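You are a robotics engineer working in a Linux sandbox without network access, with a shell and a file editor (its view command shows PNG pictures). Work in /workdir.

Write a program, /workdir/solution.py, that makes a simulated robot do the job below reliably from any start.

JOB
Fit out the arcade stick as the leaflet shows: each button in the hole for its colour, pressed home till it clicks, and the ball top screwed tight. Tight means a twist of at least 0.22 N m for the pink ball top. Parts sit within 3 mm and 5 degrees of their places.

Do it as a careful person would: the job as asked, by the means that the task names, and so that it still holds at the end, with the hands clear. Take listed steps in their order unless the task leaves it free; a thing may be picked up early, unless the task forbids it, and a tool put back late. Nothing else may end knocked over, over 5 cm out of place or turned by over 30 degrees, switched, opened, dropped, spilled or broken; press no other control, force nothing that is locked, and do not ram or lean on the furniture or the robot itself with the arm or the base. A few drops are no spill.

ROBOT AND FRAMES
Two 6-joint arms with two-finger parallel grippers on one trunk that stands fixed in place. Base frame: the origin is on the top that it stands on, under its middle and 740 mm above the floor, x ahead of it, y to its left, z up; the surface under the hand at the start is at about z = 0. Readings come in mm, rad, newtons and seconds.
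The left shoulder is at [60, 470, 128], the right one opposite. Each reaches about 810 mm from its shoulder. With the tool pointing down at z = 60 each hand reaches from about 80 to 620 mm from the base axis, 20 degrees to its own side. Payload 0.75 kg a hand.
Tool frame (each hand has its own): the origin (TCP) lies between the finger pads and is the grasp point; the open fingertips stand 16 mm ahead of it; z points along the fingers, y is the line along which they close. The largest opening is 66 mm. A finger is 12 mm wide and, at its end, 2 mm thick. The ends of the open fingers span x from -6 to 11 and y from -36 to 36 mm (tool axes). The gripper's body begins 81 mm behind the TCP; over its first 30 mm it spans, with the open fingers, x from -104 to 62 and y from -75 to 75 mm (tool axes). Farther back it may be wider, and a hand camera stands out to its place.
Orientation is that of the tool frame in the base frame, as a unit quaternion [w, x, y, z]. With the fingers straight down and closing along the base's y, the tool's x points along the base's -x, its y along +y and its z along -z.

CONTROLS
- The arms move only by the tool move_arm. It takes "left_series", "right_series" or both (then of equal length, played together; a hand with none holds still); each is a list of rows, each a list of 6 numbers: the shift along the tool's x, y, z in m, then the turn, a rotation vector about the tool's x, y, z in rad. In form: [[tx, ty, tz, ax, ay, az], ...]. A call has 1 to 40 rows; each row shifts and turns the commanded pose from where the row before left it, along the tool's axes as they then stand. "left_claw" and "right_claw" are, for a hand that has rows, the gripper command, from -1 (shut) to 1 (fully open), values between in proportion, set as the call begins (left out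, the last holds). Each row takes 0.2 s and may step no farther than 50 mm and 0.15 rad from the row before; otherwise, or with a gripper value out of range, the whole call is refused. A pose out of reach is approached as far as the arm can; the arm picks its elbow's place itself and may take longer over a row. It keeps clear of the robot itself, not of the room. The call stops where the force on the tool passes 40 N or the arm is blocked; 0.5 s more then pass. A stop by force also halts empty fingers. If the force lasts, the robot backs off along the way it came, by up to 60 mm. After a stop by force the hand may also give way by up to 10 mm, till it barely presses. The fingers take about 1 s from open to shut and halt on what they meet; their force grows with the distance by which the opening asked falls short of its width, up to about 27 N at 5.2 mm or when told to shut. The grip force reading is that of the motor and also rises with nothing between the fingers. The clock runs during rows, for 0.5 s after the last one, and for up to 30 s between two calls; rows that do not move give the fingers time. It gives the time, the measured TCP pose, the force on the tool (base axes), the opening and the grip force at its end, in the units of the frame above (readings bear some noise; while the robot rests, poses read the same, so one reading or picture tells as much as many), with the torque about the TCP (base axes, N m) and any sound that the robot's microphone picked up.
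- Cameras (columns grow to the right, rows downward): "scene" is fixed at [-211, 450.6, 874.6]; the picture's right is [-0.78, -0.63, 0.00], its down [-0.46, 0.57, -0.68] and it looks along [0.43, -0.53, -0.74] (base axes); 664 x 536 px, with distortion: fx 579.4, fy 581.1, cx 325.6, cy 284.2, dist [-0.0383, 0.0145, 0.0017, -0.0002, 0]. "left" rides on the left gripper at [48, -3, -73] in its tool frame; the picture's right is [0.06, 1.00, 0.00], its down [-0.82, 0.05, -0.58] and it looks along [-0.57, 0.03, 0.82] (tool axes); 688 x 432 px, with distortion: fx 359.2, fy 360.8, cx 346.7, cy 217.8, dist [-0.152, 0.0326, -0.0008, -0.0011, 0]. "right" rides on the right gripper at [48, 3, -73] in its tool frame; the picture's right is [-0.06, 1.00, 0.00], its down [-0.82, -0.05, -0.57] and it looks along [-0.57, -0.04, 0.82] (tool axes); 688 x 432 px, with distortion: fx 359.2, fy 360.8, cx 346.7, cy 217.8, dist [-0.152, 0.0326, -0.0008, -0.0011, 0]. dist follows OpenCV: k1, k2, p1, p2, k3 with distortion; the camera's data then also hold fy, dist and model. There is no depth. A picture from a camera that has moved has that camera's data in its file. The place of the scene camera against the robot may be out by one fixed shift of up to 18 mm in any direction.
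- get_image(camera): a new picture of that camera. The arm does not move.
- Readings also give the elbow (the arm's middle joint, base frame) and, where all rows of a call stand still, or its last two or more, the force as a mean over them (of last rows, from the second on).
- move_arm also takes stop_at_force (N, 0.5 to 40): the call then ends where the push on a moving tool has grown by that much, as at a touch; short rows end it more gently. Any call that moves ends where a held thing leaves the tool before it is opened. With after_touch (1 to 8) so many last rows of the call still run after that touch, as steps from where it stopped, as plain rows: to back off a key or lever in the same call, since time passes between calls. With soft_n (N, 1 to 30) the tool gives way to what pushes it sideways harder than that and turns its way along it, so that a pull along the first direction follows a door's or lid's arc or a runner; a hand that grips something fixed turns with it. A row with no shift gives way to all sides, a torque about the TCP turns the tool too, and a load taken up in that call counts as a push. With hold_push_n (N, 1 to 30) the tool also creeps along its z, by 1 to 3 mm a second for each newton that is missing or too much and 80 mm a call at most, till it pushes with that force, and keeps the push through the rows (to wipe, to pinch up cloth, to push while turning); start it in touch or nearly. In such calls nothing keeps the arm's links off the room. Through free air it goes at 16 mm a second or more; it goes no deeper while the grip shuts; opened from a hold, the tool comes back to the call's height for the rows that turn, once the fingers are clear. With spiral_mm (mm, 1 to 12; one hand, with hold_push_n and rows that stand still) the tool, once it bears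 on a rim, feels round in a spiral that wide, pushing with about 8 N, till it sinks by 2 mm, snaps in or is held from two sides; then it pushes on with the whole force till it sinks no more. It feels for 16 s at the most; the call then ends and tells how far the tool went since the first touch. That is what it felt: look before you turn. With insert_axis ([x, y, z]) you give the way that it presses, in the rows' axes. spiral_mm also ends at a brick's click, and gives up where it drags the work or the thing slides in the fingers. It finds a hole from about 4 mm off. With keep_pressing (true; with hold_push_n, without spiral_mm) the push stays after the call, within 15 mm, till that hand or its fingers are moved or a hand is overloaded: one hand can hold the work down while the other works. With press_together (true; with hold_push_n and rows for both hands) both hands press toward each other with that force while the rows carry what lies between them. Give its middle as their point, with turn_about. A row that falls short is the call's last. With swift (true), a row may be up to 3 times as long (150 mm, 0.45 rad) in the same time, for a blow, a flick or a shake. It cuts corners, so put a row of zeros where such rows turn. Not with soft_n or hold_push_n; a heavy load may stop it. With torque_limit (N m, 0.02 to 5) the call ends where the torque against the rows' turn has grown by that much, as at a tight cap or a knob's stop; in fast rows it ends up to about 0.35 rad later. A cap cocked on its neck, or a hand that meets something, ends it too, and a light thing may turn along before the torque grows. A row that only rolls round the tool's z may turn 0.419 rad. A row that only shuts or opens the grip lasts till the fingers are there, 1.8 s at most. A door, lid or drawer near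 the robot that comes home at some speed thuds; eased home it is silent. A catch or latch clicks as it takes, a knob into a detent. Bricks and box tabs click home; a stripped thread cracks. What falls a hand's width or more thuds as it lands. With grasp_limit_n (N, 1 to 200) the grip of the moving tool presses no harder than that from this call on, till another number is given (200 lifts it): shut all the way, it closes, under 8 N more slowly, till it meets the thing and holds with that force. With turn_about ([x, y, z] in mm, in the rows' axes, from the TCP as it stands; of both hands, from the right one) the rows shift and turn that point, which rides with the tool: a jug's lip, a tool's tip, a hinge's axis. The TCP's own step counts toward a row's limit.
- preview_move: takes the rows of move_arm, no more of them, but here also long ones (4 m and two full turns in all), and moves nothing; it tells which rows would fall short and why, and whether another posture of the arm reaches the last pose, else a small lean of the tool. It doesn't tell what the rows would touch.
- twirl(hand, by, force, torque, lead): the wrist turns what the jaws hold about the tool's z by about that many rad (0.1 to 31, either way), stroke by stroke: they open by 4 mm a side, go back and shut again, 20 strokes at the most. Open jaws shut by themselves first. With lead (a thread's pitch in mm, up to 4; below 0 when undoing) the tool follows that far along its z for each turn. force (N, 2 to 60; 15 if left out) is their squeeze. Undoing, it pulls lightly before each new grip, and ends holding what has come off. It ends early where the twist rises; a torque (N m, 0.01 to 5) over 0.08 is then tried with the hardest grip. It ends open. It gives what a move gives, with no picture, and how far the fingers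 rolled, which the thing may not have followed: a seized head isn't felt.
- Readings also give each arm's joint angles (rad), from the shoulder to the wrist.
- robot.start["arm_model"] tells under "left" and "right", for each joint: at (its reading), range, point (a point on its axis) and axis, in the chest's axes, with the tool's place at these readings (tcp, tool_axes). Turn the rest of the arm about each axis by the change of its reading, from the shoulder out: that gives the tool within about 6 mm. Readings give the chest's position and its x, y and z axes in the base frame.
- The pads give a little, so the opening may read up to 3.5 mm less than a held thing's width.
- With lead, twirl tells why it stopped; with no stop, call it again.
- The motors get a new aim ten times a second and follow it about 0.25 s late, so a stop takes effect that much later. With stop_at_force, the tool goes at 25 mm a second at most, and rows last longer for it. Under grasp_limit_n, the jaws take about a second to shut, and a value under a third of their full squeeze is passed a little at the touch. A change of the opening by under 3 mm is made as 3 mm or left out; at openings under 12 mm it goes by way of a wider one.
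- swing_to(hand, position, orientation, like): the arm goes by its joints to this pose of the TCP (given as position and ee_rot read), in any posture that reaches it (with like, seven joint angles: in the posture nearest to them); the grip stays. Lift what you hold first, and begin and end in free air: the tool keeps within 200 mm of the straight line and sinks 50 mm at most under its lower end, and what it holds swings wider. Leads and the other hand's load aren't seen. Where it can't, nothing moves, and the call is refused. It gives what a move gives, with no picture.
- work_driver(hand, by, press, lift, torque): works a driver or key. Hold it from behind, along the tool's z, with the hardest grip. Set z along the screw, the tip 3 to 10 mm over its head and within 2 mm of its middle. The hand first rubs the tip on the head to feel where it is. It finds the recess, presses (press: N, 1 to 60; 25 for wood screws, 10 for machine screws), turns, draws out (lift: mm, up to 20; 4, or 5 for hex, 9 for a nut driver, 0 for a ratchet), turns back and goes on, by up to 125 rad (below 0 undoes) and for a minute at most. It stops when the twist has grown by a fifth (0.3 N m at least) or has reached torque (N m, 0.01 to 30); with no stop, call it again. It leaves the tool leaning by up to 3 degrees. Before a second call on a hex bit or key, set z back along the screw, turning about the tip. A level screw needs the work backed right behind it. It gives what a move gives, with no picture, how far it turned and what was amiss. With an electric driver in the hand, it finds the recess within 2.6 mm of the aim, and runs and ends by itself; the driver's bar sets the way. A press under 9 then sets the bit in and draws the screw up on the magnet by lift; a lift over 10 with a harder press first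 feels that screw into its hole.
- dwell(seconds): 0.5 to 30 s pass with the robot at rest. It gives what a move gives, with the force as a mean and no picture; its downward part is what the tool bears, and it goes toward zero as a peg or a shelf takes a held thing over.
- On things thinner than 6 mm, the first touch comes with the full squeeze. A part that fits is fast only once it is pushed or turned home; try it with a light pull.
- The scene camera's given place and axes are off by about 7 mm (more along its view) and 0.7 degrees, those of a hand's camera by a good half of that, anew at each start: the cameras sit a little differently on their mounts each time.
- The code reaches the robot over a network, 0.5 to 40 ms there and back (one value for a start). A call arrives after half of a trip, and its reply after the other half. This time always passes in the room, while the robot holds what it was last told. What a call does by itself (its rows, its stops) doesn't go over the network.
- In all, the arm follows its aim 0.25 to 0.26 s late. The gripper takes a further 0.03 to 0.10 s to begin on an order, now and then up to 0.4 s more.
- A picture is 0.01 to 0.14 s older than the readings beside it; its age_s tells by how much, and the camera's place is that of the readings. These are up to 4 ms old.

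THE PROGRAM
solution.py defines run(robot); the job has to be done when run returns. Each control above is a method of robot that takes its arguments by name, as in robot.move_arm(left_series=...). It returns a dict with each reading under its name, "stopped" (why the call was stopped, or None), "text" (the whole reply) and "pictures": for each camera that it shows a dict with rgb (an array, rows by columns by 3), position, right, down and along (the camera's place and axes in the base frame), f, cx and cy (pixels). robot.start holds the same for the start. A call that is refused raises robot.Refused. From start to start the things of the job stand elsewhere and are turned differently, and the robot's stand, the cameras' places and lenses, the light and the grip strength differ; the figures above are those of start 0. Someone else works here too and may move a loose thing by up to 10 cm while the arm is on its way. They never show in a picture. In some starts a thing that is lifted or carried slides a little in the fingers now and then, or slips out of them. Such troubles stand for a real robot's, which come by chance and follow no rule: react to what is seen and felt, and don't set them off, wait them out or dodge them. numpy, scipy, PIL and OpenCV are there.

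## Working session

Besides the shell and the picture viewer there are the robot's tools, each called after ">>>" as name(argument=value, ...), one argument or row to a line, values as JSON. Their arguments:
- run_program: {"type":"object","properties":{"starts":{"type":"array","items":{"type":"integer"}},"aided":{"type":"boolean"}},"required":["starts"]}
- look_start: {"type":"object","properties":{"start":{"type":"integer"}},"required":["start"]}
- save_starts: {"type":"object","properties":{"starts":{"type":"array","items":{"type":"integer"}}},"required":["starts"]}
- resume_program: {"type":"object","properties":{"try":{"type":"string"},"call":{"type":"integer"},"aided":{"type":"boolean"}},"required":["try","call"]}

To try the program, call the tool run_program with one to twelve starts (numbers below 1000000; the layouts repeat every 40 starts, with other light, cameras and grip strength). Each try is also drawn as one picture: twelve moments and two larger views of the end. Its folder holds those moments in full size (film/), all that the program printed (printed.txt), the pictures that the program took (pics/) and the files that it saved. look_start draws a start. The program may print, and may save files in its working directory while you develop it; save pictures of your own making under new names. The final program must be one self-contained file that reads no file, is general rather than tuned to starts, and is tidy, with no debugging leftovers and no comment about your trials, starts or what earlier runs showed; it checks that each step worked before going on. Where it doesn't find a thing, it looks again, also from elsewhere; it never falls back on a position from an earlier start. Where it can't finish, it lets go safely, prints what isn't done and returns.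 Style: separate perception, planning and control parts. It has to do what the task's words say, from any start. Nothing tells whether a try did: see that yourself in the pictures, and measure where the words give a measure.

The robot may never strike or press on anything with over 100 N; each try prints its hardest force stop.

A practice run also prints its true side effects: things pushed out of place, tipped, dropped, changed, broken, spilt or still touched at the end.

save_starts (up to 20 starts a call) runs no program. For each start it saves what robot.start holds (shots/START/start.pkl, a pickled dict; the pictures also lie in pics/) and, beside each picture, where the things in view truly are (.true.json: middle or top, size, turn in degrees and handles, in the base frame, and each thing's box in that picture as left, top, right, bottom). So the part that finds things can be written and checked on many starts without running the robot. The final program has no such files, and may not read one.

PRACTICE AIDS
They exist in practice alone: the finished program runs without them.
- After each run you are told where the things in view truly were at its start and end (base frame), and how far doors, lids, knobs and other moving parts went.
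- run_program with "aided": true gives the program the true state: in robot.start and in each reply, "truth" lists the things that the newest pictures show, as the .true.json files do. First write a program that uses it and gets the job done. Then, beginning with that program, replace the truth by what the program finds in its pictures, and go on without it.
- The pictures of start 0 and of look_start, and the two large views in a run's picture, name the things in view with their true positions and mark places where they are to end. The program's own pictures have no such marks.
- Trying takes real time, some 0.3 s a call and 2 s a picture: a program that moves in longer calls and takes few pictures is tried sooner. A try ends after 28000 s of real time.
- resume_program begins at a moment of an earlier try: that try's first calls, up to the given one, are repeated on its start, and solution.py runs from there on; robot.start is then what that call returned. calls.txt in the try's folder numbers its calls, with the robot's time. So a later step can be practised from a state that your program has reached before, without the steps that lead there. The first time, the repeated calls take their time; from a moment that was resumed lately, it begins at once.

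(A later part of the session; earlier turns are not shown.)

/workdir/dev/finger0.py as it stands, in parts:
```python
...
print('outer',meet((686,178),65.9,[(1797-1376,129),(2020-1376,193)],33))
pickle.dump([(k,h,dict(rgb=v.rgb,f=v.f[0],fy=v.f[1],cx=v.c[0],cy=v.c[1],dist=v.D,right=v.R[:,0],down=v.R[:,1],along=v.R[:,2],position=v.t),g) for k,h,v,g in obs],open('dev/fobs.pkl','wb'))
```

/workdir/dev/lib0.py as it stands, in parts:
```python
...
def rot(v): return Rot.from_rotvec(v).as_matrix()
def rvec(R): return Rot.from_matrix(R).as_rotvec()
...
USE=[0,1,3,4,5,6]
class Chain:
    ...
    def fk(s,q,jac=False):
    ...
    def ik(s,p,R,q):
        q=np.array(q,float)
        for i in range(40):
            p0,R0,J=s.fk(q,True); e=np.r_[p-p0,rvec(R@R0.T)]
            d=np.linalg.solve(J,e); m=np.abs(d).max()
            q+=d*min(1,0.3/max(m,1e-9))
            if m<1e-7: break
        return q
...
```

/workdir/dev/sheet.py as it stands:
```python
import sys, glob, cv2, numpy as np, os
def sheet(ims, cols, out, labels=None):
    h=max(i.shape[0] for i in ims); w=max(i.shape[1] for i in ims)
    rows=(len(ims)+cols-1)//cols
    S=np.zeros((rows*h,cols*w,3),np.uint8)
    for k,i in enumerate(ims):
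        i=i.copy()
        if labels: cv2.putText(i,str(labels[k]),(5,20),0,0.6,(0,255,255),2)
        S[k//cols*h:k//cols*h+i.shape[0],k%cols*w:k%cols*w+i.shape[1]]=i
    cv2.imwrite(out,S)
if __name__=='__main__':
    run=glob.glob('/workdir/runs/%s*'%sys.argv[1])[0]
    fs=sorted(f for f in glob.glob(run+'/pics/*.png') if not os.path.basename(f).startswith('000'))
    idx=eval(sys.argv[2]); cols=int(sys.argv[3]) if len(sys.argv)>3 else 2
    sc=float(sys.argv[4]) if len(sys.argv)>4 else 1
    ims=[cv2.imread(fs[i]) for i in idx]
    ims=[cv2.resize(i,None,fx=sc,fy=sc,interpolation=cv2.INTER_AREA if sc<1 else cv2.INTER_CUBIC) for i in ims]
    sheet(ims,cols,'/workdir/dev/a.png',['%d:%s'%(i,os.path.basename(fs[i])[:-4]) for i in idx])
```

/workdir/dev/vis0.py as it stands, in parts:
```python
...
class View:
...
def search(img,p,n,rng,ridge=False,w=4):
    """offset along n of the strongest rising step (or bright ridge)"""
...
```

```bash
cd /workdir; cat > dev/finger1.py <<'EOF'
import sys; sys.path.insert(0,'/workdir/dev')
from vis0 import *
from scipy.sparse import lil_matrix
obs=[(k,h,View(c),g) for k,h,c,g in pickle.load(open('dev/fobs.pkl','rb'))]
MOUNT={'left':(np.array([47.62,-2.88,-72.27]),rot(np.radians([-28.05,-26.42,83.62]))),'right':(np.array([47.73,2.89,-72.64]),rot(np.radians([-26.88,-28.51,90.21])))}
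# A, A', B, C(outer), D(inner); y from the inner face
F=np.array([[13.3,0,14],[13.3,1.3,14],[3.8,0,14],[18.8,25.4,-25.5],[-12.2,2,-51]])
def pts(F,gap):
    P=[];T=[]
    for sg in (1,-1):
        for a,b,t,fl in ((1,3,np.linspace(.04,.8,14),1),(0,2,np.linspace(.15,.85,8),-1),(2,4,np.linspace(.04,.9,14),-1)):
            p=F[a]+t[:,None]*(F[b]-F[a]); P.append((p+[0,gap/2,0])*[1,sg,1]); T.append(np.tile((F[b]-F[a])*[1,sg,1]*sg*fl,(len(t),1)))
    return np.vstack(P),np.vstack(T)
def proj(v,h,x,P):
    t,R=MOUNT[h]; return v.proj((P-t-x[:3])@(rot(x[3:])@R))
keys=sorted({o[0] for o in obs}); X={k:np.zeros(6) for k in keys}
def normals(v,h,x,P,T):
    p=proj(v,h,x,P); d=proj(v,h,x,P+0.001*T)-p; n=np.c_[d[:,1],-d[:,0]]; return p,n/np.linalg.norm(n,axis=1)[:,None]
for k,h,v,g in obs[:80]:
    P,T=pts(F,g); best=-1e9; L=np.log(v.gray+10)
    for dx in np.arange(-6,12.1,1):
      for dy in np.arange(-8,8.1,1):
        for dz in (-6,-3,0,3,6):
            x=np.array([dx-0.57*dz,dy,0.82*dz,0,0,0]); p,n=normals(v,h,x,P,T)
            f=lambda q: map_coordinates(L,[q[:,1],q[:,0]],order=1,mode='nearest')
            sc=np.clip(f(p+3*n)-f(p-3*n),-.7,.7).sum()
            if sc>best: best=sc; X[k]=x
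for it,rng in enumerate((8,5,3,3)):
    M=[]
    for k,h,v,g in obs:
        P,T=pts(F,g); p,n=normals(v,h,X[k],P,T); o,s=search(v.gray,p,n,rng); M.append((p+o[:,None]*n,n,s>12))
    def f(z):
        Fz=z[:15].reshape(5,3); out=[]
        for (k,h,v,g),(q,n,ok) in zip(obs,M):
            i=keys.index(k); out.append(((proj(v,h,z[15+6*i:21+6*i],pts(Fz,g)[0])-q)*n).sum(1)*ok/0.3)
        return np.concatenate(out)
    def pri(z): return np.r_[(z[:15]-F.ravel())/5,(z[15:].reshape(-1,6)/[2.3,2.3,2.3,.004,.004,.004]).ravel()]
    z=np.r_[F.ravel(),np.concatenate([X[k] for k in keys])]
    for gn in range(4):
        r=f(z); J=np.zeros((len(r),len(z))); e=1e-5
        for c in range(15): d=np.zeros(len(z)); d[c]=e; J[:,c]=(f(z+d)-r)/e
        for c in range(6):
            d=np.zeros(len(z)); d[15+c::6]=e; col=(f(z+d)-r)/e
            for m,o in enumerate(obs): J[72*m:72*m+72,15+6*keys.index(o[0])+c]=col[72*m:72*m+72]
        w=1/(1+(r/2)**2); Jp=(pri(z+1)-pri(z))
        z-=np.linalg.solve(J.T@(J*w[:,None])+np.diag(Jp**2),J.T@(w*r)+Jp*pri(z))
    F=z[:15].reshape(5,3)
    for i,k in enumerate(keys): X[k]=z[15+6*i:21+6*i]
    r=f(z); print(it,np.median(np.abs(r[r!=0]))*.3,(r!=0).mean())
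print(F)
for h in ('left','right'):
    A=np.array([X[k] for k in keys if k[1]==h])*[1,1,1,57.3,57.3,57.3]; print(h,A.mean(0),A.std(0)); print(A[[0,1,4,7]])
from sheet import sheet
ims=[]
for m in (0,1,82,83):
    k,h,v,g=obs[m]; im=v.rgb[...,::-1].copy()
    for p in proj(v,h,X[k],pts(F,g)[0]): cv2.circle(im,tuple(int(round(a)) for a in p),1,(0,255,255),-1)
    ims.append(im)
sheet(ims,2,'dev/a.png'); pickle.dump((F,X),open('dev/finger1.pkl','wb'))
EOF
time python3 dev/finger1.py
```

```text
0 0.085247547339685 0.9402173913043478
1 0.09266661410114496 0.9148550724637681
2 0.13996929014516102 0.876207729468599
3 0.08890975870351014 0.9097222222222222
[[  2.21  -0.09  16.34]
 [ 10.7    6.64   6.44]
 [ -0.95  -0.1   16.38]
 [ 20.27  26.05 -39.98]
 [-26.76   7.11 -54.27]]
left [-0.   -0.36 -0.52 -0.18 -0.05 -0.17] [3.3  2.52 4.21 0.26 0.27 0.29]
[[ 4.31  1.11 -2.91  0.29  0.37 -0.08]
 [-4.04 -2.85  3.48 -0.08  0.06  0.01]
 [ 2.51 -1.45  6.82  0.06  0.22  0.53]
 [ 4.43  1.03 -4.32 -0.17  0.06  0.05]]
right [ 0.02 -0.01  0.53  0.1   0.05  0.14] [3.04 2.99 3.46 0.2  0.24 0.4 ]
[[-4.57 -1.91  2.23 -0.08  0.08 -0.02]
 [-3.   -0.85 -0.21  0.45  0.21  0.23]
 [-1.95 -0.69  4.16  0.06 -0.39 -0.04]
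 [-4.07  1.51  0.02 -0.06  0.07 -0.04]]
real	0m43.330s
user	0m43.202s
sys	0m2.445s
```

View /workdir/dev/a.png

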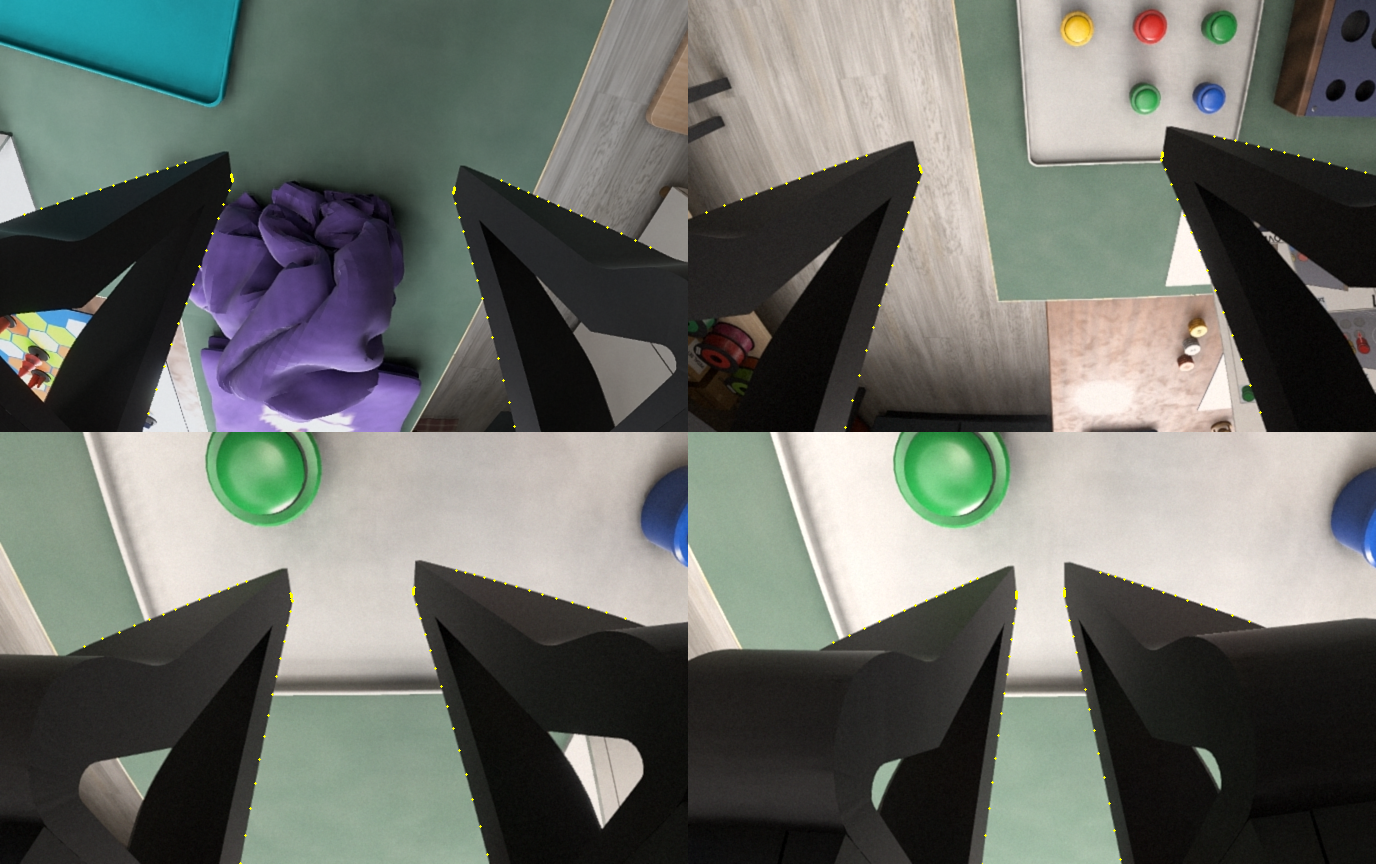

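```bash
cd /workdir; cat >> dev/vis0.py <<'EOF'
MOUNT={'left':(np.array([47.62,-2.88,-72.27]),rot(np.radians([-28.05,-26.42,83.62]))),'right':(np.array([47.73,2.89,-72.64]),rot(np.radians([-26.88,-28.51,90.21])))}
ZP=50.
HOLES=np.array([[25.3,66.1,11.8],[62.3,66.1,11.8],[99.3,66.1,11.8],[-11.7,-3.9,14.9],[25.3,9.1,14.9],[62.3,9.1,14.9],[99.3,2.1,14.9],[-11.7,-43.9,14.9],[25.3,-30.9,14.9],[62.3,-30.9,14.9],[99.3,-37.9,14.9]])
RING=np.array([-85.,-7.9,37.45]); STRIPES=np.array([-68,-75.3,-81.8])
def case_points(H=HOLES,ring=RING,stripes=STRIPES):
    P=[];N=[];K=[]
    for k,(x,y,r) in enumerate(list(H)+[ring]):
        a=np.linspace(0,2*np.pi,32 if k<11 else 64,endpoint=False); u=np.c_[np.cos(a),np.sin(a)]
        P.append([x,y]+r*u); N.append(u); K+= [k]*len(a)
    for k,y in enumerate(stripes):
        x=np.linspace(-112,112,24); P.append(np.c_[x,np.full(24,y)]); N.append(np.tile([0,1.],(24,1))); K+=[12+k]*24
    P=np.vstack(P);N=np.vstack(N)
    return np.c_[P,np.zeros(len(P))],np.c_[N,np.zeros(len(P))],np.array(K)
def finger_mask(v,h,gap,dt=np.zeros(3),grow=6):
    m=np.zeros((v.h,v.w),np.uint8); t,R=MOUNT[h]
    pts=np.array([[8.7,0,16.3],[8.7,2.5,16.3],[20.3,26,-40],[26,40,-52],[-26.8,7.1,-54.3],[-0.95,0,16.4]])
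    for sg in (1,-1):
        P=(pts+[0,gap/2,0])*[1,sg,1]
        E=np.vstack([np.linspace(a,b,12) for a,b in zip(P[[5,0,1,2]],P[[0,1,2,3]])]+[np.linspace(P[4],P[5],12)])
        uv=v.proj((E-t-dt)@R); side=v.w+50 if sg>0 else -50
        cv2.fillPoly(m,[np.vstack([uv[:36],[[side,min(uv[35,1],200)],[side,600],[uv[48,0],600]],uv[48:]]).round().astype(np.int32)],1)
    if gap<45: m[int(v.proj(((np.array([[8.7,0,16.3]])-t-dt)@R))[0,1])+45:]=1
    return cv2.dilate(m,np.ones((2*grow+1,)*2,np.uint8))>0
def top_view(v,R,t,img,z,centre,half,res,mask=None):
    gx,gy=np.meshgrid(centre[0]+np.arange(-half,half,res),centre[1]+np.arange(-half,half,res))
    X=(np.stack([gx,gy,np.full(gx.shape,z)],-1)-t)@R
    p=v.proj(X).astype(np.float32)
    ok=np.ones(img.shape[:2],np.float32) if mask is None else (~mask).astype(np.float32)
    ok=cv2.remap(ok,p[...,0],p[...,1],cv2.INTER_NEAREST)*(X[...,2]>0.5*np.linalg.norm(X,axis=-1))
    return cv2.remap(img,p[...,0],p[...,1],cv2.INTER_LINEAR),ok
def navy(v):
    r,g,b=cv2.split(cv2.GaussianBlur(v.im,(0,0),0.8)+6)
    a=np.log(b/g); c=np.log(r/g)
    return (np.clip((a-0.1)/0.12,0,1)*np.clip((0.9-a)/0.15,0,1)*np.clip((0.3-np.abs(c))/0.1,0,1)).astype(np.float32)
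def match_case(v,R,t,centre,half,yaws,mask=None,res=2.5):
    top,ok=top_view(v,R,t,navy(v),ZP,centre,half+180,res,mask)
    top=(top-0.5)*ok; n=int(180/res); gx,gy=np.meshgrid(np.arange(-n,n+1)*res,np.arange(-n,n+1)*res); best=(-1,)
    for a in yaws:
        u=gx*np.cos(a)+gy*np.sin(a); w=-gx*np.sin(a)+gy*np.cos(a)
        T=np.where((abs(u)<129)&(abs(w)<95),1.,np.where((abs(u)<150)&(abs(w)<110),-1,0))
        for x,y,r in HOLES: T[(u-x)**2+(w-y)**2<r*r]=-3
        s=cv2.matchTemplate(top.astype(np.float32),T.astype(np.float32),cv2.TM_CCORR)/np.abs(T).sum()*2
        _,m,_,(i,j)=cv2.minMaxLoc(s)
        if m>best[0]: best=(m,np.array([centre[0]-half-180+(i+n)*res,centre[1]-half-180+(j+n)*res]),a)
    return best
def case_edges(v,R,t,rng,mask,pts=None):
    """R,t: camera in case frame"""
    P,N,K=pts or case_points(); X=(P-t)@R; p=v.proj(X); T=np.c_[-N[:,1],N[:,0],N[:,2]]
    d=v.proj((P+0.01*T-t)@R)-p; n=np.c_[d[:,1],-d[:,0]]; n/=np.linalg.norm(n,axis=1)[:,None]+1e-12
    n*=np.sign(((v.proj((P+0.01*N-t)@R)-p)*n).sum(1))[:,None]
    o1,s1=search(v.blue,p,n,rng); o2,s2=search(v.gray,p,n,rng,True)
    o=np.where(K<11,o1,o2); s=np.where(K<11,s1>5,s2>10)&(X[:,2]>0.55*np.linalg.norm(X,axis=1))
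    q=p+o[:,None]*n; qi=np.clip(q.round().astype(int),0,[v.w-1,v.h-1]); s&=~mask[qi[:,1],qi[:,0]]
    return np.where(s)[0],q[s],n[s]
def track_case(v,R,t,mask,rngs=(12,8,5,3,2)):
    P,N,K=case_points()
    for rng in rngs:
        i,q,n=case_edges(v,R,t,rng,mask); c=P[i].mean(0)
        def f(x): Rx=rot(x[3:]); return np.r_[((v.proj((P[i]-(c+Rx@(t-c)+x[:3]))@(Rx@R))-q)*n).sum(1),x[:3]/10,x[3:]/0.05]
        r=least_squares(f,np.zeros(6),loss='cauchy',f_scale=rng/5,x_scale=[1,1,1,.01,.01,.01]); x=r.x
        Rx=rot(x[3:]); t=c+Rx@(t-c)+x[:3]; R=Rx@R
    good=np.abs(r.fun[:-6])<0.8
    return R,t,i[good],q[good],n[good],good.mean()
EOF
cat > dev/track0.py <<'EOF'
import sys; sys.path.insert(0,'/workdir/dev')
from vis0 import *
from sheet import sheet
F,X=pickle.load(open('dev/finger1.pkl','rb')); OUT={}; ims=[]
for s in (0,4,7):
    S,L=pickle.load(open(f'runs/007_start{s}/log.pkl','rb')); c=S['truth'][0]
    v=View(S['pictures']['scene']); t0=time.time(); b=match_case(v,v.R,v.t,[300,0],300,np.radians(np.arange(0,360,5)),res=4); print(s,c['centre'],c['yaw'],b,time.time()-t0)
    O=[]
    for tag,h,r,p,cmd in L:
        if tag!='case': continue
        v=View(p); mask=finger_mask(v,h,66,X[(s,h)][:3])
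        m,xy,a=match_case(v,v.R,v.t,c['centre'],40,np.radians(c['yaw']+np.arange(-9,10,3)),mask,2)
        Rc=rot([0,0,a]); R,t,i,q,n,fr=track_case(v,Rc.T@v.R,Rc.T@(v.t-np.r_[xy,ZP]),mask)
        Rt=rot([0,0,np.radians(c['yaw'])])
        print(' ',h[0],len(i),'%.2f'%fr,Rt@t+np.r_[c['centre'][:2],ZP]-v.t,np.degrees(rvec(Rt@R@v.R.T))) if s==4 or fr<0.7 else 0
        if fr>0.7 and len(i)>60: O.append((h,p,r,R,t,i,q,n,mask))
        im=v.rgb[...,::-1].copy(); im[mask]=im[mask]//2+np.array([0,0,60],np.uint8)
        for u in q: cv2.circle(im,tuple(int(round(a)) for a in u),1,(0,255,255),-1)
        ims.append(cv2.resize(im,None,fx=.6,fy=.6,interpolation=cv2.INTER_AREA))
    OUT[s]=(S,O)
sheet(ims[24:48:2],4,'dev/a.png'); pickle.dump(OUT,open('dev/track0.pkl','wb'))
EOF
time python3 dev/track0.py
```

```text
0 [290.0, -51.0, 44.0] -90.0 (0.5546020336879876, array([284, -60]), np.float64(4.71238898038469)) 0.09494733810424805
4 [309.0, -57.0, 44.0] 85.0 (0.610081405685581, array([292, -76]), np.float64(1.4835298641951802)) 0.08458662033081055
  r 262 0.98 [-6.47 -0.57 -9.01] [ 2.2   1.25 -5.04]
  r 328 0.98 [ -3.67  -1.43 -11.45] [ 3.36  0.6  -3.99]
  r 397 0.98 [-5.01  2.6  -6.97] [ 2.4   1.08 -5.15]
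  r 373 1.00 [-3.76  3.48 -5.75] [ 2.35  1.55 -5.02]
  r 433 1.00 [-5.86  1.46 -7.89] [ 2.06  0.59 -5.06]
  r 310 0.98 [-0.64  3.65 -5.8 ] [ 2.13  1.07 -5.76]
  r 304 0.98 [-0.66  3.02 -5.7 ] [ 1.36  0.67 -5.27]
  r 344 1.00 [ 0.32  2.14 -5.44] [ 1.27  0.57 -5.05]
  r 308 0.97 [-2.35  3.46 -6.64] [ 1.77  0.34 -5.43]
  r 284 1.00 [-1.39  2.65 -6.15] [ 0.85  0.06 -5.25]
  r 276 0.99 [-6.73 -1.95 -9.66] [ 2.63  1.55 -5.19]
  r 364 0.97 [-4.21  2.73 -8.2 ] [ 2.48  0.67 -5.21]
  r 360 1.00 [-3.66  2.94 -7.56] [ 2.47  1.28 -5.03]
  r 301 0.99 [-0.25  2.17 -6.12] [ 1.38  0.38 -5.06]
  l 411 1.00 [ -3.27  -4.53 -14.96] [ 2.1  -2.1  -0.92]
  l 424 1.00 [ -1.38  -3.81 -14.4 ] [ 1.99 -2.17 -0.72]
  l 457 1.00 [ -2.17  -5.41 -14.51] [ 2.14 -2.12 -0.58]
  l 407 0.98 [ -0.73  -1.43 -12.3 ] [ 1.67 -2.31 -0.9 ]
  l 433 0.99 [-0.78  0.35 -9.69] [ 2.59 -1.87 -0.58]
  l 379 0.98 [ -0.67  -2.61 -13.82] [ 1.96 -2.24 -0.94]
  l 365 1.00 [ -2.83  -3.72 -13.17] [ 2.3  -1.86 -0.5 ]
  l 465 1.00 [ -1.99  -0.28 -11.16] [ 2.35 -1.87 -0.88]
  l 402 1.00 [ -2.35  -1.57 -13.84] [ 2.05 -2.14 -1.29]
  l 307 0.98 [ -2.58  -1.6  -13.3 ] [ 2.12 -2.   -1.1 ]
7 [233.0, -31.0, 44.0] -7.0 (0.6280278537043081, array([244, -12]), np.float64(6.1086523819801535)) 0.09772753715515137
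real	0m13.763s
user	0m12.751s
sys	0m1.256s
```

View /workdir/dev/a.png

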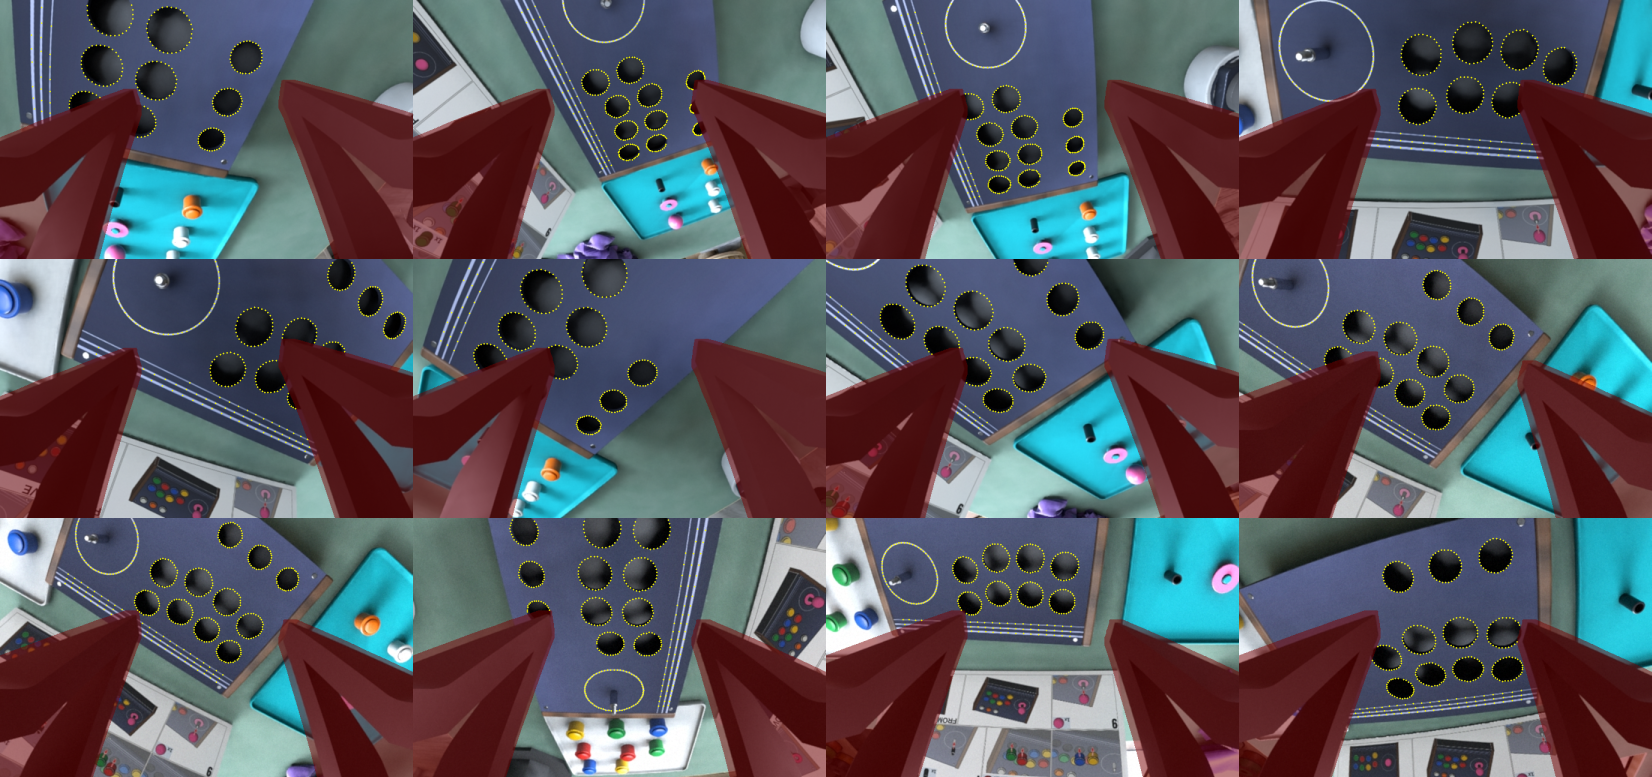

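```bash
cd /workdir; cat > dev/ba1.py <<'EOF'
import sys; sys.path.insert(0,'/workdir/dev')
from vis0 import *
OUT=pickle.load(open('dev/track0.pkl','rb'))
V=[]
for s,(S,O) in OUT.items():
    for h,p,r,R,t,i,q,n,mask in O: V.append([s,h,View(p),r,R,t,i,q,n,mask])
g=np.r_[HOLES.ravel(),RING,STRIPES]; g0=g.copy()
def model(g): return case_points(g[:33].reshape(11,3),g[33:36],g[36:39])
for it in range(4):
    pts=model(g); A=np.zeros((39,39)); b=np.zeros(39); store=[]; allr=[]
    Pd=[model(g+1e-4*e)[0] for e in np.eye(39)]
    for w in V:
        s,h,v,r,R,t,_,_,_,mask=w
        i,q,n=case_edges(v,R,t,2,mask,pts)
        res=lambda P,x: ((v.proj((P[i]-t-x[:3])@(rot(x[3:])@R))-q)*n).sum(1)
        r0=res(pts[0],np.zeros(6)); wt=1/(1+(r0/0.3)**2); allr.append(r0)
        Jx=np.array([(res(pts[0],1e-6*e)-r0)/1e-6 for e in np.eye(6)]).T; Jg=np.array([(res(P,np.zeros(6))-r0)/1e-4 for P in Pd]).T
        Hx=np.linalg.inv(Jx.T@(Jx*wt[:,None])); B=Jg.T@(Jx*wt[:,None])
        A+=Jg.T@(Jg*wt[:,None])-B@Hx@B.T; b+=Jg.T@(wt*r0)-B@Hx@(Jx.T@(wt*r0)); store.append((Hx,B,Jx.T@(wt*r0)))
    pr=np.full(39,1.); pr[:33].reshape(11,3)[:,:2]=30
    dg=-np.linalg.solve(A+np.diag(pr),b+pr*(g-g0)); g+=dg
    for w,(Hx,B,bx) in zip(V,store):
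        x=-Hx@(bx+B.T@dg); w[5]=w[5]+x[:3]; w[4]=rot(x[3:])@w[4]
    print(np.median(np.abs(np.concatenate(allr))))
print(g[:33].reshape(11,3),g[33:])
pickle.dump([(s,h,v.R,v.t,r,R,t,Hx) for (s,h,v,r,R,t,*_),(Hx,_,_) in zip(V,store)],open('dev/ba1.pkl','wb'))
EOF
python3 dev/ba1.py
cat > dev/cal1.py <<'EOF'
import sys; sys.path.insert(0,'/workdir/dev')
from vis0 import *
D=pickle.load(open('dev/ba1.pkl','rb')); OUT=pickle.load(open('dev/track0.pkl','rb')); F,X=pickle.load(open('dev/finger1.pkl','rb'))
def torque(ch,q):
    p,R,J=ch.fk(q,True); A=J[3:].T
    # joint points
    Rr=np.eye(3); t=np.zeros(3); P=[]
    for a,pp,d in zip(ch.ax,ch.pt,q-ch.at):
        P.append(Rr@pp+t); Rj=rot(a*d); t=t+Rr@(pp-Rj@pp); Rr=Rr@Rj
    ms=[(1,0.8,P[1]+0.7*(P[2]-P[1])),(2,0.4,(P[2]+P[3])/2),(3,0.45,(P[3]+P[4])/2),(4,0.15,P[4]+50*R[:,2]),(5,0.7,p-100*R[:,2]-15*R[:,0])]
    return np.array([sum(A[j]@np.cross((c-P[j])/1000,[0,0,-9.81*m]) for l,m,c in ms if l>=j) for j in range(6)])
for s in (0,4,7):
  S=OUT[s][0]; c=S['truth'][0]
  for h in ('right','left'):
    ch=Chain(S,h); tm,Rm=MOUNT[h]; E=[]
    for s_,h_,Rr,tr,r,R,t,Hx in D:
        if (s_,h_)!=(s,h): continue
        Rt=Rr@Rm.T; q=ch.ik(tr-Rt@tm,Rt,np.array(r[h+'_joint angles'])[USE]); E.append((q,torque(ch,q),R,t))
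    for name,sig in (('off+mount',[.05]*6+[3]*3+[.004]*3+[.5,.5,.01,.005]+[1e-6]*6+[1e-6]*6),('+sag',[.05]*6+[3]*3+[.004]*3+[.5,.5,10,.005]+[.02]*6+[1e-6]*6),('+sag+lash',[.05]*6+[3]*3+[.004]*3+[.5,.5,10,.005]+[.02]*6+[.02]*6)):
        if name=='off+mount': sig[14]=10
        sig=np.array(sig)
        def f(z):
            x=z*sig; out=[]; Rc=rot([0,0,np.radians(c['yaw'])+x[15]]); tc=np.r_[c['centre'][:2],ZP]+x[12:15]
            for q,tau,R,t in E:
                p,Rt=ch.fk(q+x[:6]+x[16:22]*tau+x[22:28]*np.tanh(tau/0.05)); Rcam=Rt@rot(x[9:12])@Rm; tcam=p+Rt@(tm+x[6:9])
                k=np.array([0,0,100.])
                out.append(np.r_[(Rc@(t+R@k)+tc-tcam-Rcam@k)/0.3,rvec(Rc@R@Rcam.T)/0.002])
            return np.r_[np.concatenate(out),z]
        r=least_squares(f,np.zeros(28)); x=r.x*sig; e=r.fun[:-28].reshape(-1,6)*([0.3]*3+[0.1146]*3)
        print(s,h,name.ljust(10),'rms',np.sqrt((e**2).mean(0)),'off',np.round(x[:6]*1e3),'mnt',x[6:9].round(1),'zp %.1f'%(ZP+x[14]),'sag',np.round(x[16:22]*1e3),'lash',np.round(x[22:28]*1e3))
    print('      finger mount',X[(s,h)][:3],'tau',np.mean([e[1] for e in E],0),np.std([e[1] for e in E],0))
EOF
python3 dev/cal1.py
```

```text
0.15962862579943954
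0.13399527724174753
0.13169111384030485
0.13062840971255285
[[ 25.27  66.09  11.84]
 [ 62.29  66.1   11.83]
 [ 99.32  66.14  11.8 ]
 [-11.68  -3.93  14.85]
 [ 25.29   9.08  14.87]
 [ 62.27   9.09  14.87]
 [ 99.29   2.1   14.83]
 [-11.68 -43.92  14.84]
 [ 25.29 -30.87  14.85]
 [ 62.3  -30.87  14.85]
 [ 99.33 -37.88  14.81]] [-84.69  -8.1   37.29 -68.41 -75.3  -81.69]
0 right off+mount  rms [0.33 0.27 0.36 0.07 0.11 0.04] off [ -0.  12.  -6. -31.  28.  -6.] mnt [-5.6 -1.8  3.3] zp 49.4 sag [ 0. -0.  0.  0.  0.  0.] lash [-0. -0. -0.  0.  0.  0.]
0 right +sag       rms [0.35 0.27 0.28 0.08 0.1  0.04] off [ -0.  17. -43. -31.  28.  -7.] mnt [-5.7 -1.7  4.2] zp 48.1 sag [ 0. -0.  9.  5. -1.  2.] lash [-0. -0.  0.  0.  0.  0.]
0 right +sag+lash  rms [0.35 0.27 0.28 0.08 0.1  0.04] off [ -0.  15. -38. -31.  29.  -7.] mnt [-5.7 -1.7  4.3] zp 48.2 sag [-0. -0.  9.  0. -5.  0.] lash [-0.  2. -6.  1.  0.  1.]
      finger mount [-4.57 -1.91  2.23] tau [ 0.    8.06  3.97 -0.01 -0.01 -0.  ] [0.   0.69 0.06 0.1  0.06 0.01]
0 left off+mount  rms [0.44 0.24 0.54 0.16 0.18 0.07] off [-27. -10.   4.  58.  18.  61.] mnt [ 3.7  1.3 -5.3] zp 57.3 sag [ 0. -0. -0. -0. -0. -0.] lash [-0.  0.  0.  0.  0. -0.]
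0 left +sag       rms [0.42 0.22 0.45 0.17 0.17 0.07] off [-27.   5.  48.  59.  18.  60.] mnt [ 3.8  1.4 -5.8] zp 57.5 sag [ -0.  -1. -12.  -1.   4.  -2.] lash [ 0.  0. -0. -0.  0. -0.]
0 left +sag+lash  rms [0.41 0.24 0.46 0.16 0.15 0.07] off [-27.   4.  47.  59.  15.  60.] mnt [ 3.8  1.3 -5.6] zp 56.7 sag [  0.  -1. -13.   4.  -9.  -0.] lash [ 0.  1.  8. -1.  3. -2.]
      finger mount [ 4.31  1.11 -2.91] tau [ 0.    8.91  4.07  0.01  0.08 -0.  ] [0.   0.43 0.05 0.08 0.05 0.01]
4 right off+mount  rms [0.23 0.19 0.33 0.07 0.06 0.03] off [ -8.  -8.   6.  40. -19.  81.] mnt [-2.  -0.7  3.5] zp 55.2 sag [-0.  0.  0.  0. -0. -0.] lash [-0. -0. -0. -0. -0.  0.]
4 right +sag       rms [0.27 0.25 0.2  0.08 0.06 0.04] off [ -8. -20.  11.  40. -17.  81.] mnt [-2.1 -0.7  3.1] zp 56.9 sag [ 0.  1. -1. -1. -3.  6.] lash [ 0. -0.  0.  0. -0.  0.]
4 right +sag+lash  rms [0.28 0.25 0.2  0.09 0.06 0.04] off [ -8. -17.  10.  40. -17.  82.] mnt [-2.1 -0.7  3.1] zp 57.1 sag [ 0.  1. -1. -4. -2.  0.] lash [-0. -3.  2.  0. -0.  3.]
      finger mount [-1.95 -0.69  4.16] tau [ 0.    8.3   3.97 -0.01 -0.    0.  ] [0.   0.72 0.07 0.08 0.08 0.01]
4 left off+mount  rms [0.3  0.12 0.35 0.08 0.05 0.02] off [ 14.  14.  -5. -53.  10.  -5.] mnt [ 2.  -1.9  7.5] zp 48.5 sag [ 0. -0.  0. -0.  0. -0.] lash [-0. -0.  0. -0.  0. -0.]
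4 left +sag       rms [0.31 0.11 0.26 0.09 0.05 0.01] off [ 14.  25. -34. -53.  11.  -5.] mnt [ 1.9 -1.8  7.6] zp 48.5 sag [ 0. -1.  6. -1.  5. -1.] lash [ 0. -0. -0.  0.  0. -0.]
4 left +sag+lash  rms [0.31 0.11 0.26 0.09 0.05 0.01] off [ 14.  22. -29. -53.  11.  -4.] mnt [ 1.9 -1.8  7.6] zp 48.5 sag [ 0. -1.  6. -1.  3. -0.] lash [-0.  4. -5.  0.  0. -2.]
      finger mount [ 2.51 -1.45  6.82] tau [ 0.    8.74  4.04 -0.    0.08  0.01] [0.   0.27 0.04 0.09 0.04 0.01]
7 right off+mount  rms [0.28 0.39 0.45 0.15 0.09 0.06] off [ -2.  -5.   7.  22. -25.   8.] mnt [-4.8  1.4 -1.1] zp 54.4 sag [ 0.  0.  0. -0.  0.  0.] lash [-0.  0.  0. -0.  0.  0.]
7 right +sag       rms [0.28 0.39 0.34 0.14 0.09 0.06] off [ -2. -11. -29.  22. -25.   8.] mnt [-4.8  1.4 -1.3] zp 54.9 sag [ 0.  1.  9. -3. -8. 12.] lash [-0. -0.  0.  0.  0.  0.]
7 right +sag+lash  rms [0.27 0.39 0.34 0.14 0.09 0.04] off [ -2.  -9. -25.  22. -25.   8.] mnt [-4.8  1.4 -1.2] zp 54.8 sag [  0.   1.   9. -11. -10.   0.] lash [-0. -1. -4.  1.  0.  5.]
      finger mount [-4.07  1.51  0.02] tau [ 0.    8.26  3.95 -0.03 -0.03  0.  ] [0.   0.69 0.08 0.09 0.08 0.01]
7 left off+mount  rms [0.16 0.18 0.24 0.04 0.06 0.04] off [  2.  -5.   2.   7. -19. -20.] mnt [ 3.8  1.2 -3.7] zp 52.6 sag [-0.  0.  0.  0.  0. -0.] lash [-0.  0.  0.  0.  0. -0.]
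7 left +sag       rms [0.16 0.18 0.24 0.04 0.06 0.04] off [  2.  -7.   0.   6. -19. -20.] mnt [ 3.7  1.2 -3.1] zp 52.3 sag [-0.  0.  1.  3.  6. -1.] lash [ 0.  0. -0. -0.  0.  0.]
7 left +sag+lash  rms [0.16 0.18 0.24 0.04 0.06 0.04] off [  2.  -6.   1.   6. -19. -20.] mnt [ 3.7  1.2 -3.1] zp 52.2 sag [ 0.  0.  0.  2.  3. -0.] lash [-0. -1.  0.  0.  0. -0.]
      finger mount [ 4.43  1.03 -4.32] tau [0.   8.8  4.   0.03 0.02 0.  ] [0.   0.5  0.06 0.09 0.07 0.01]
```

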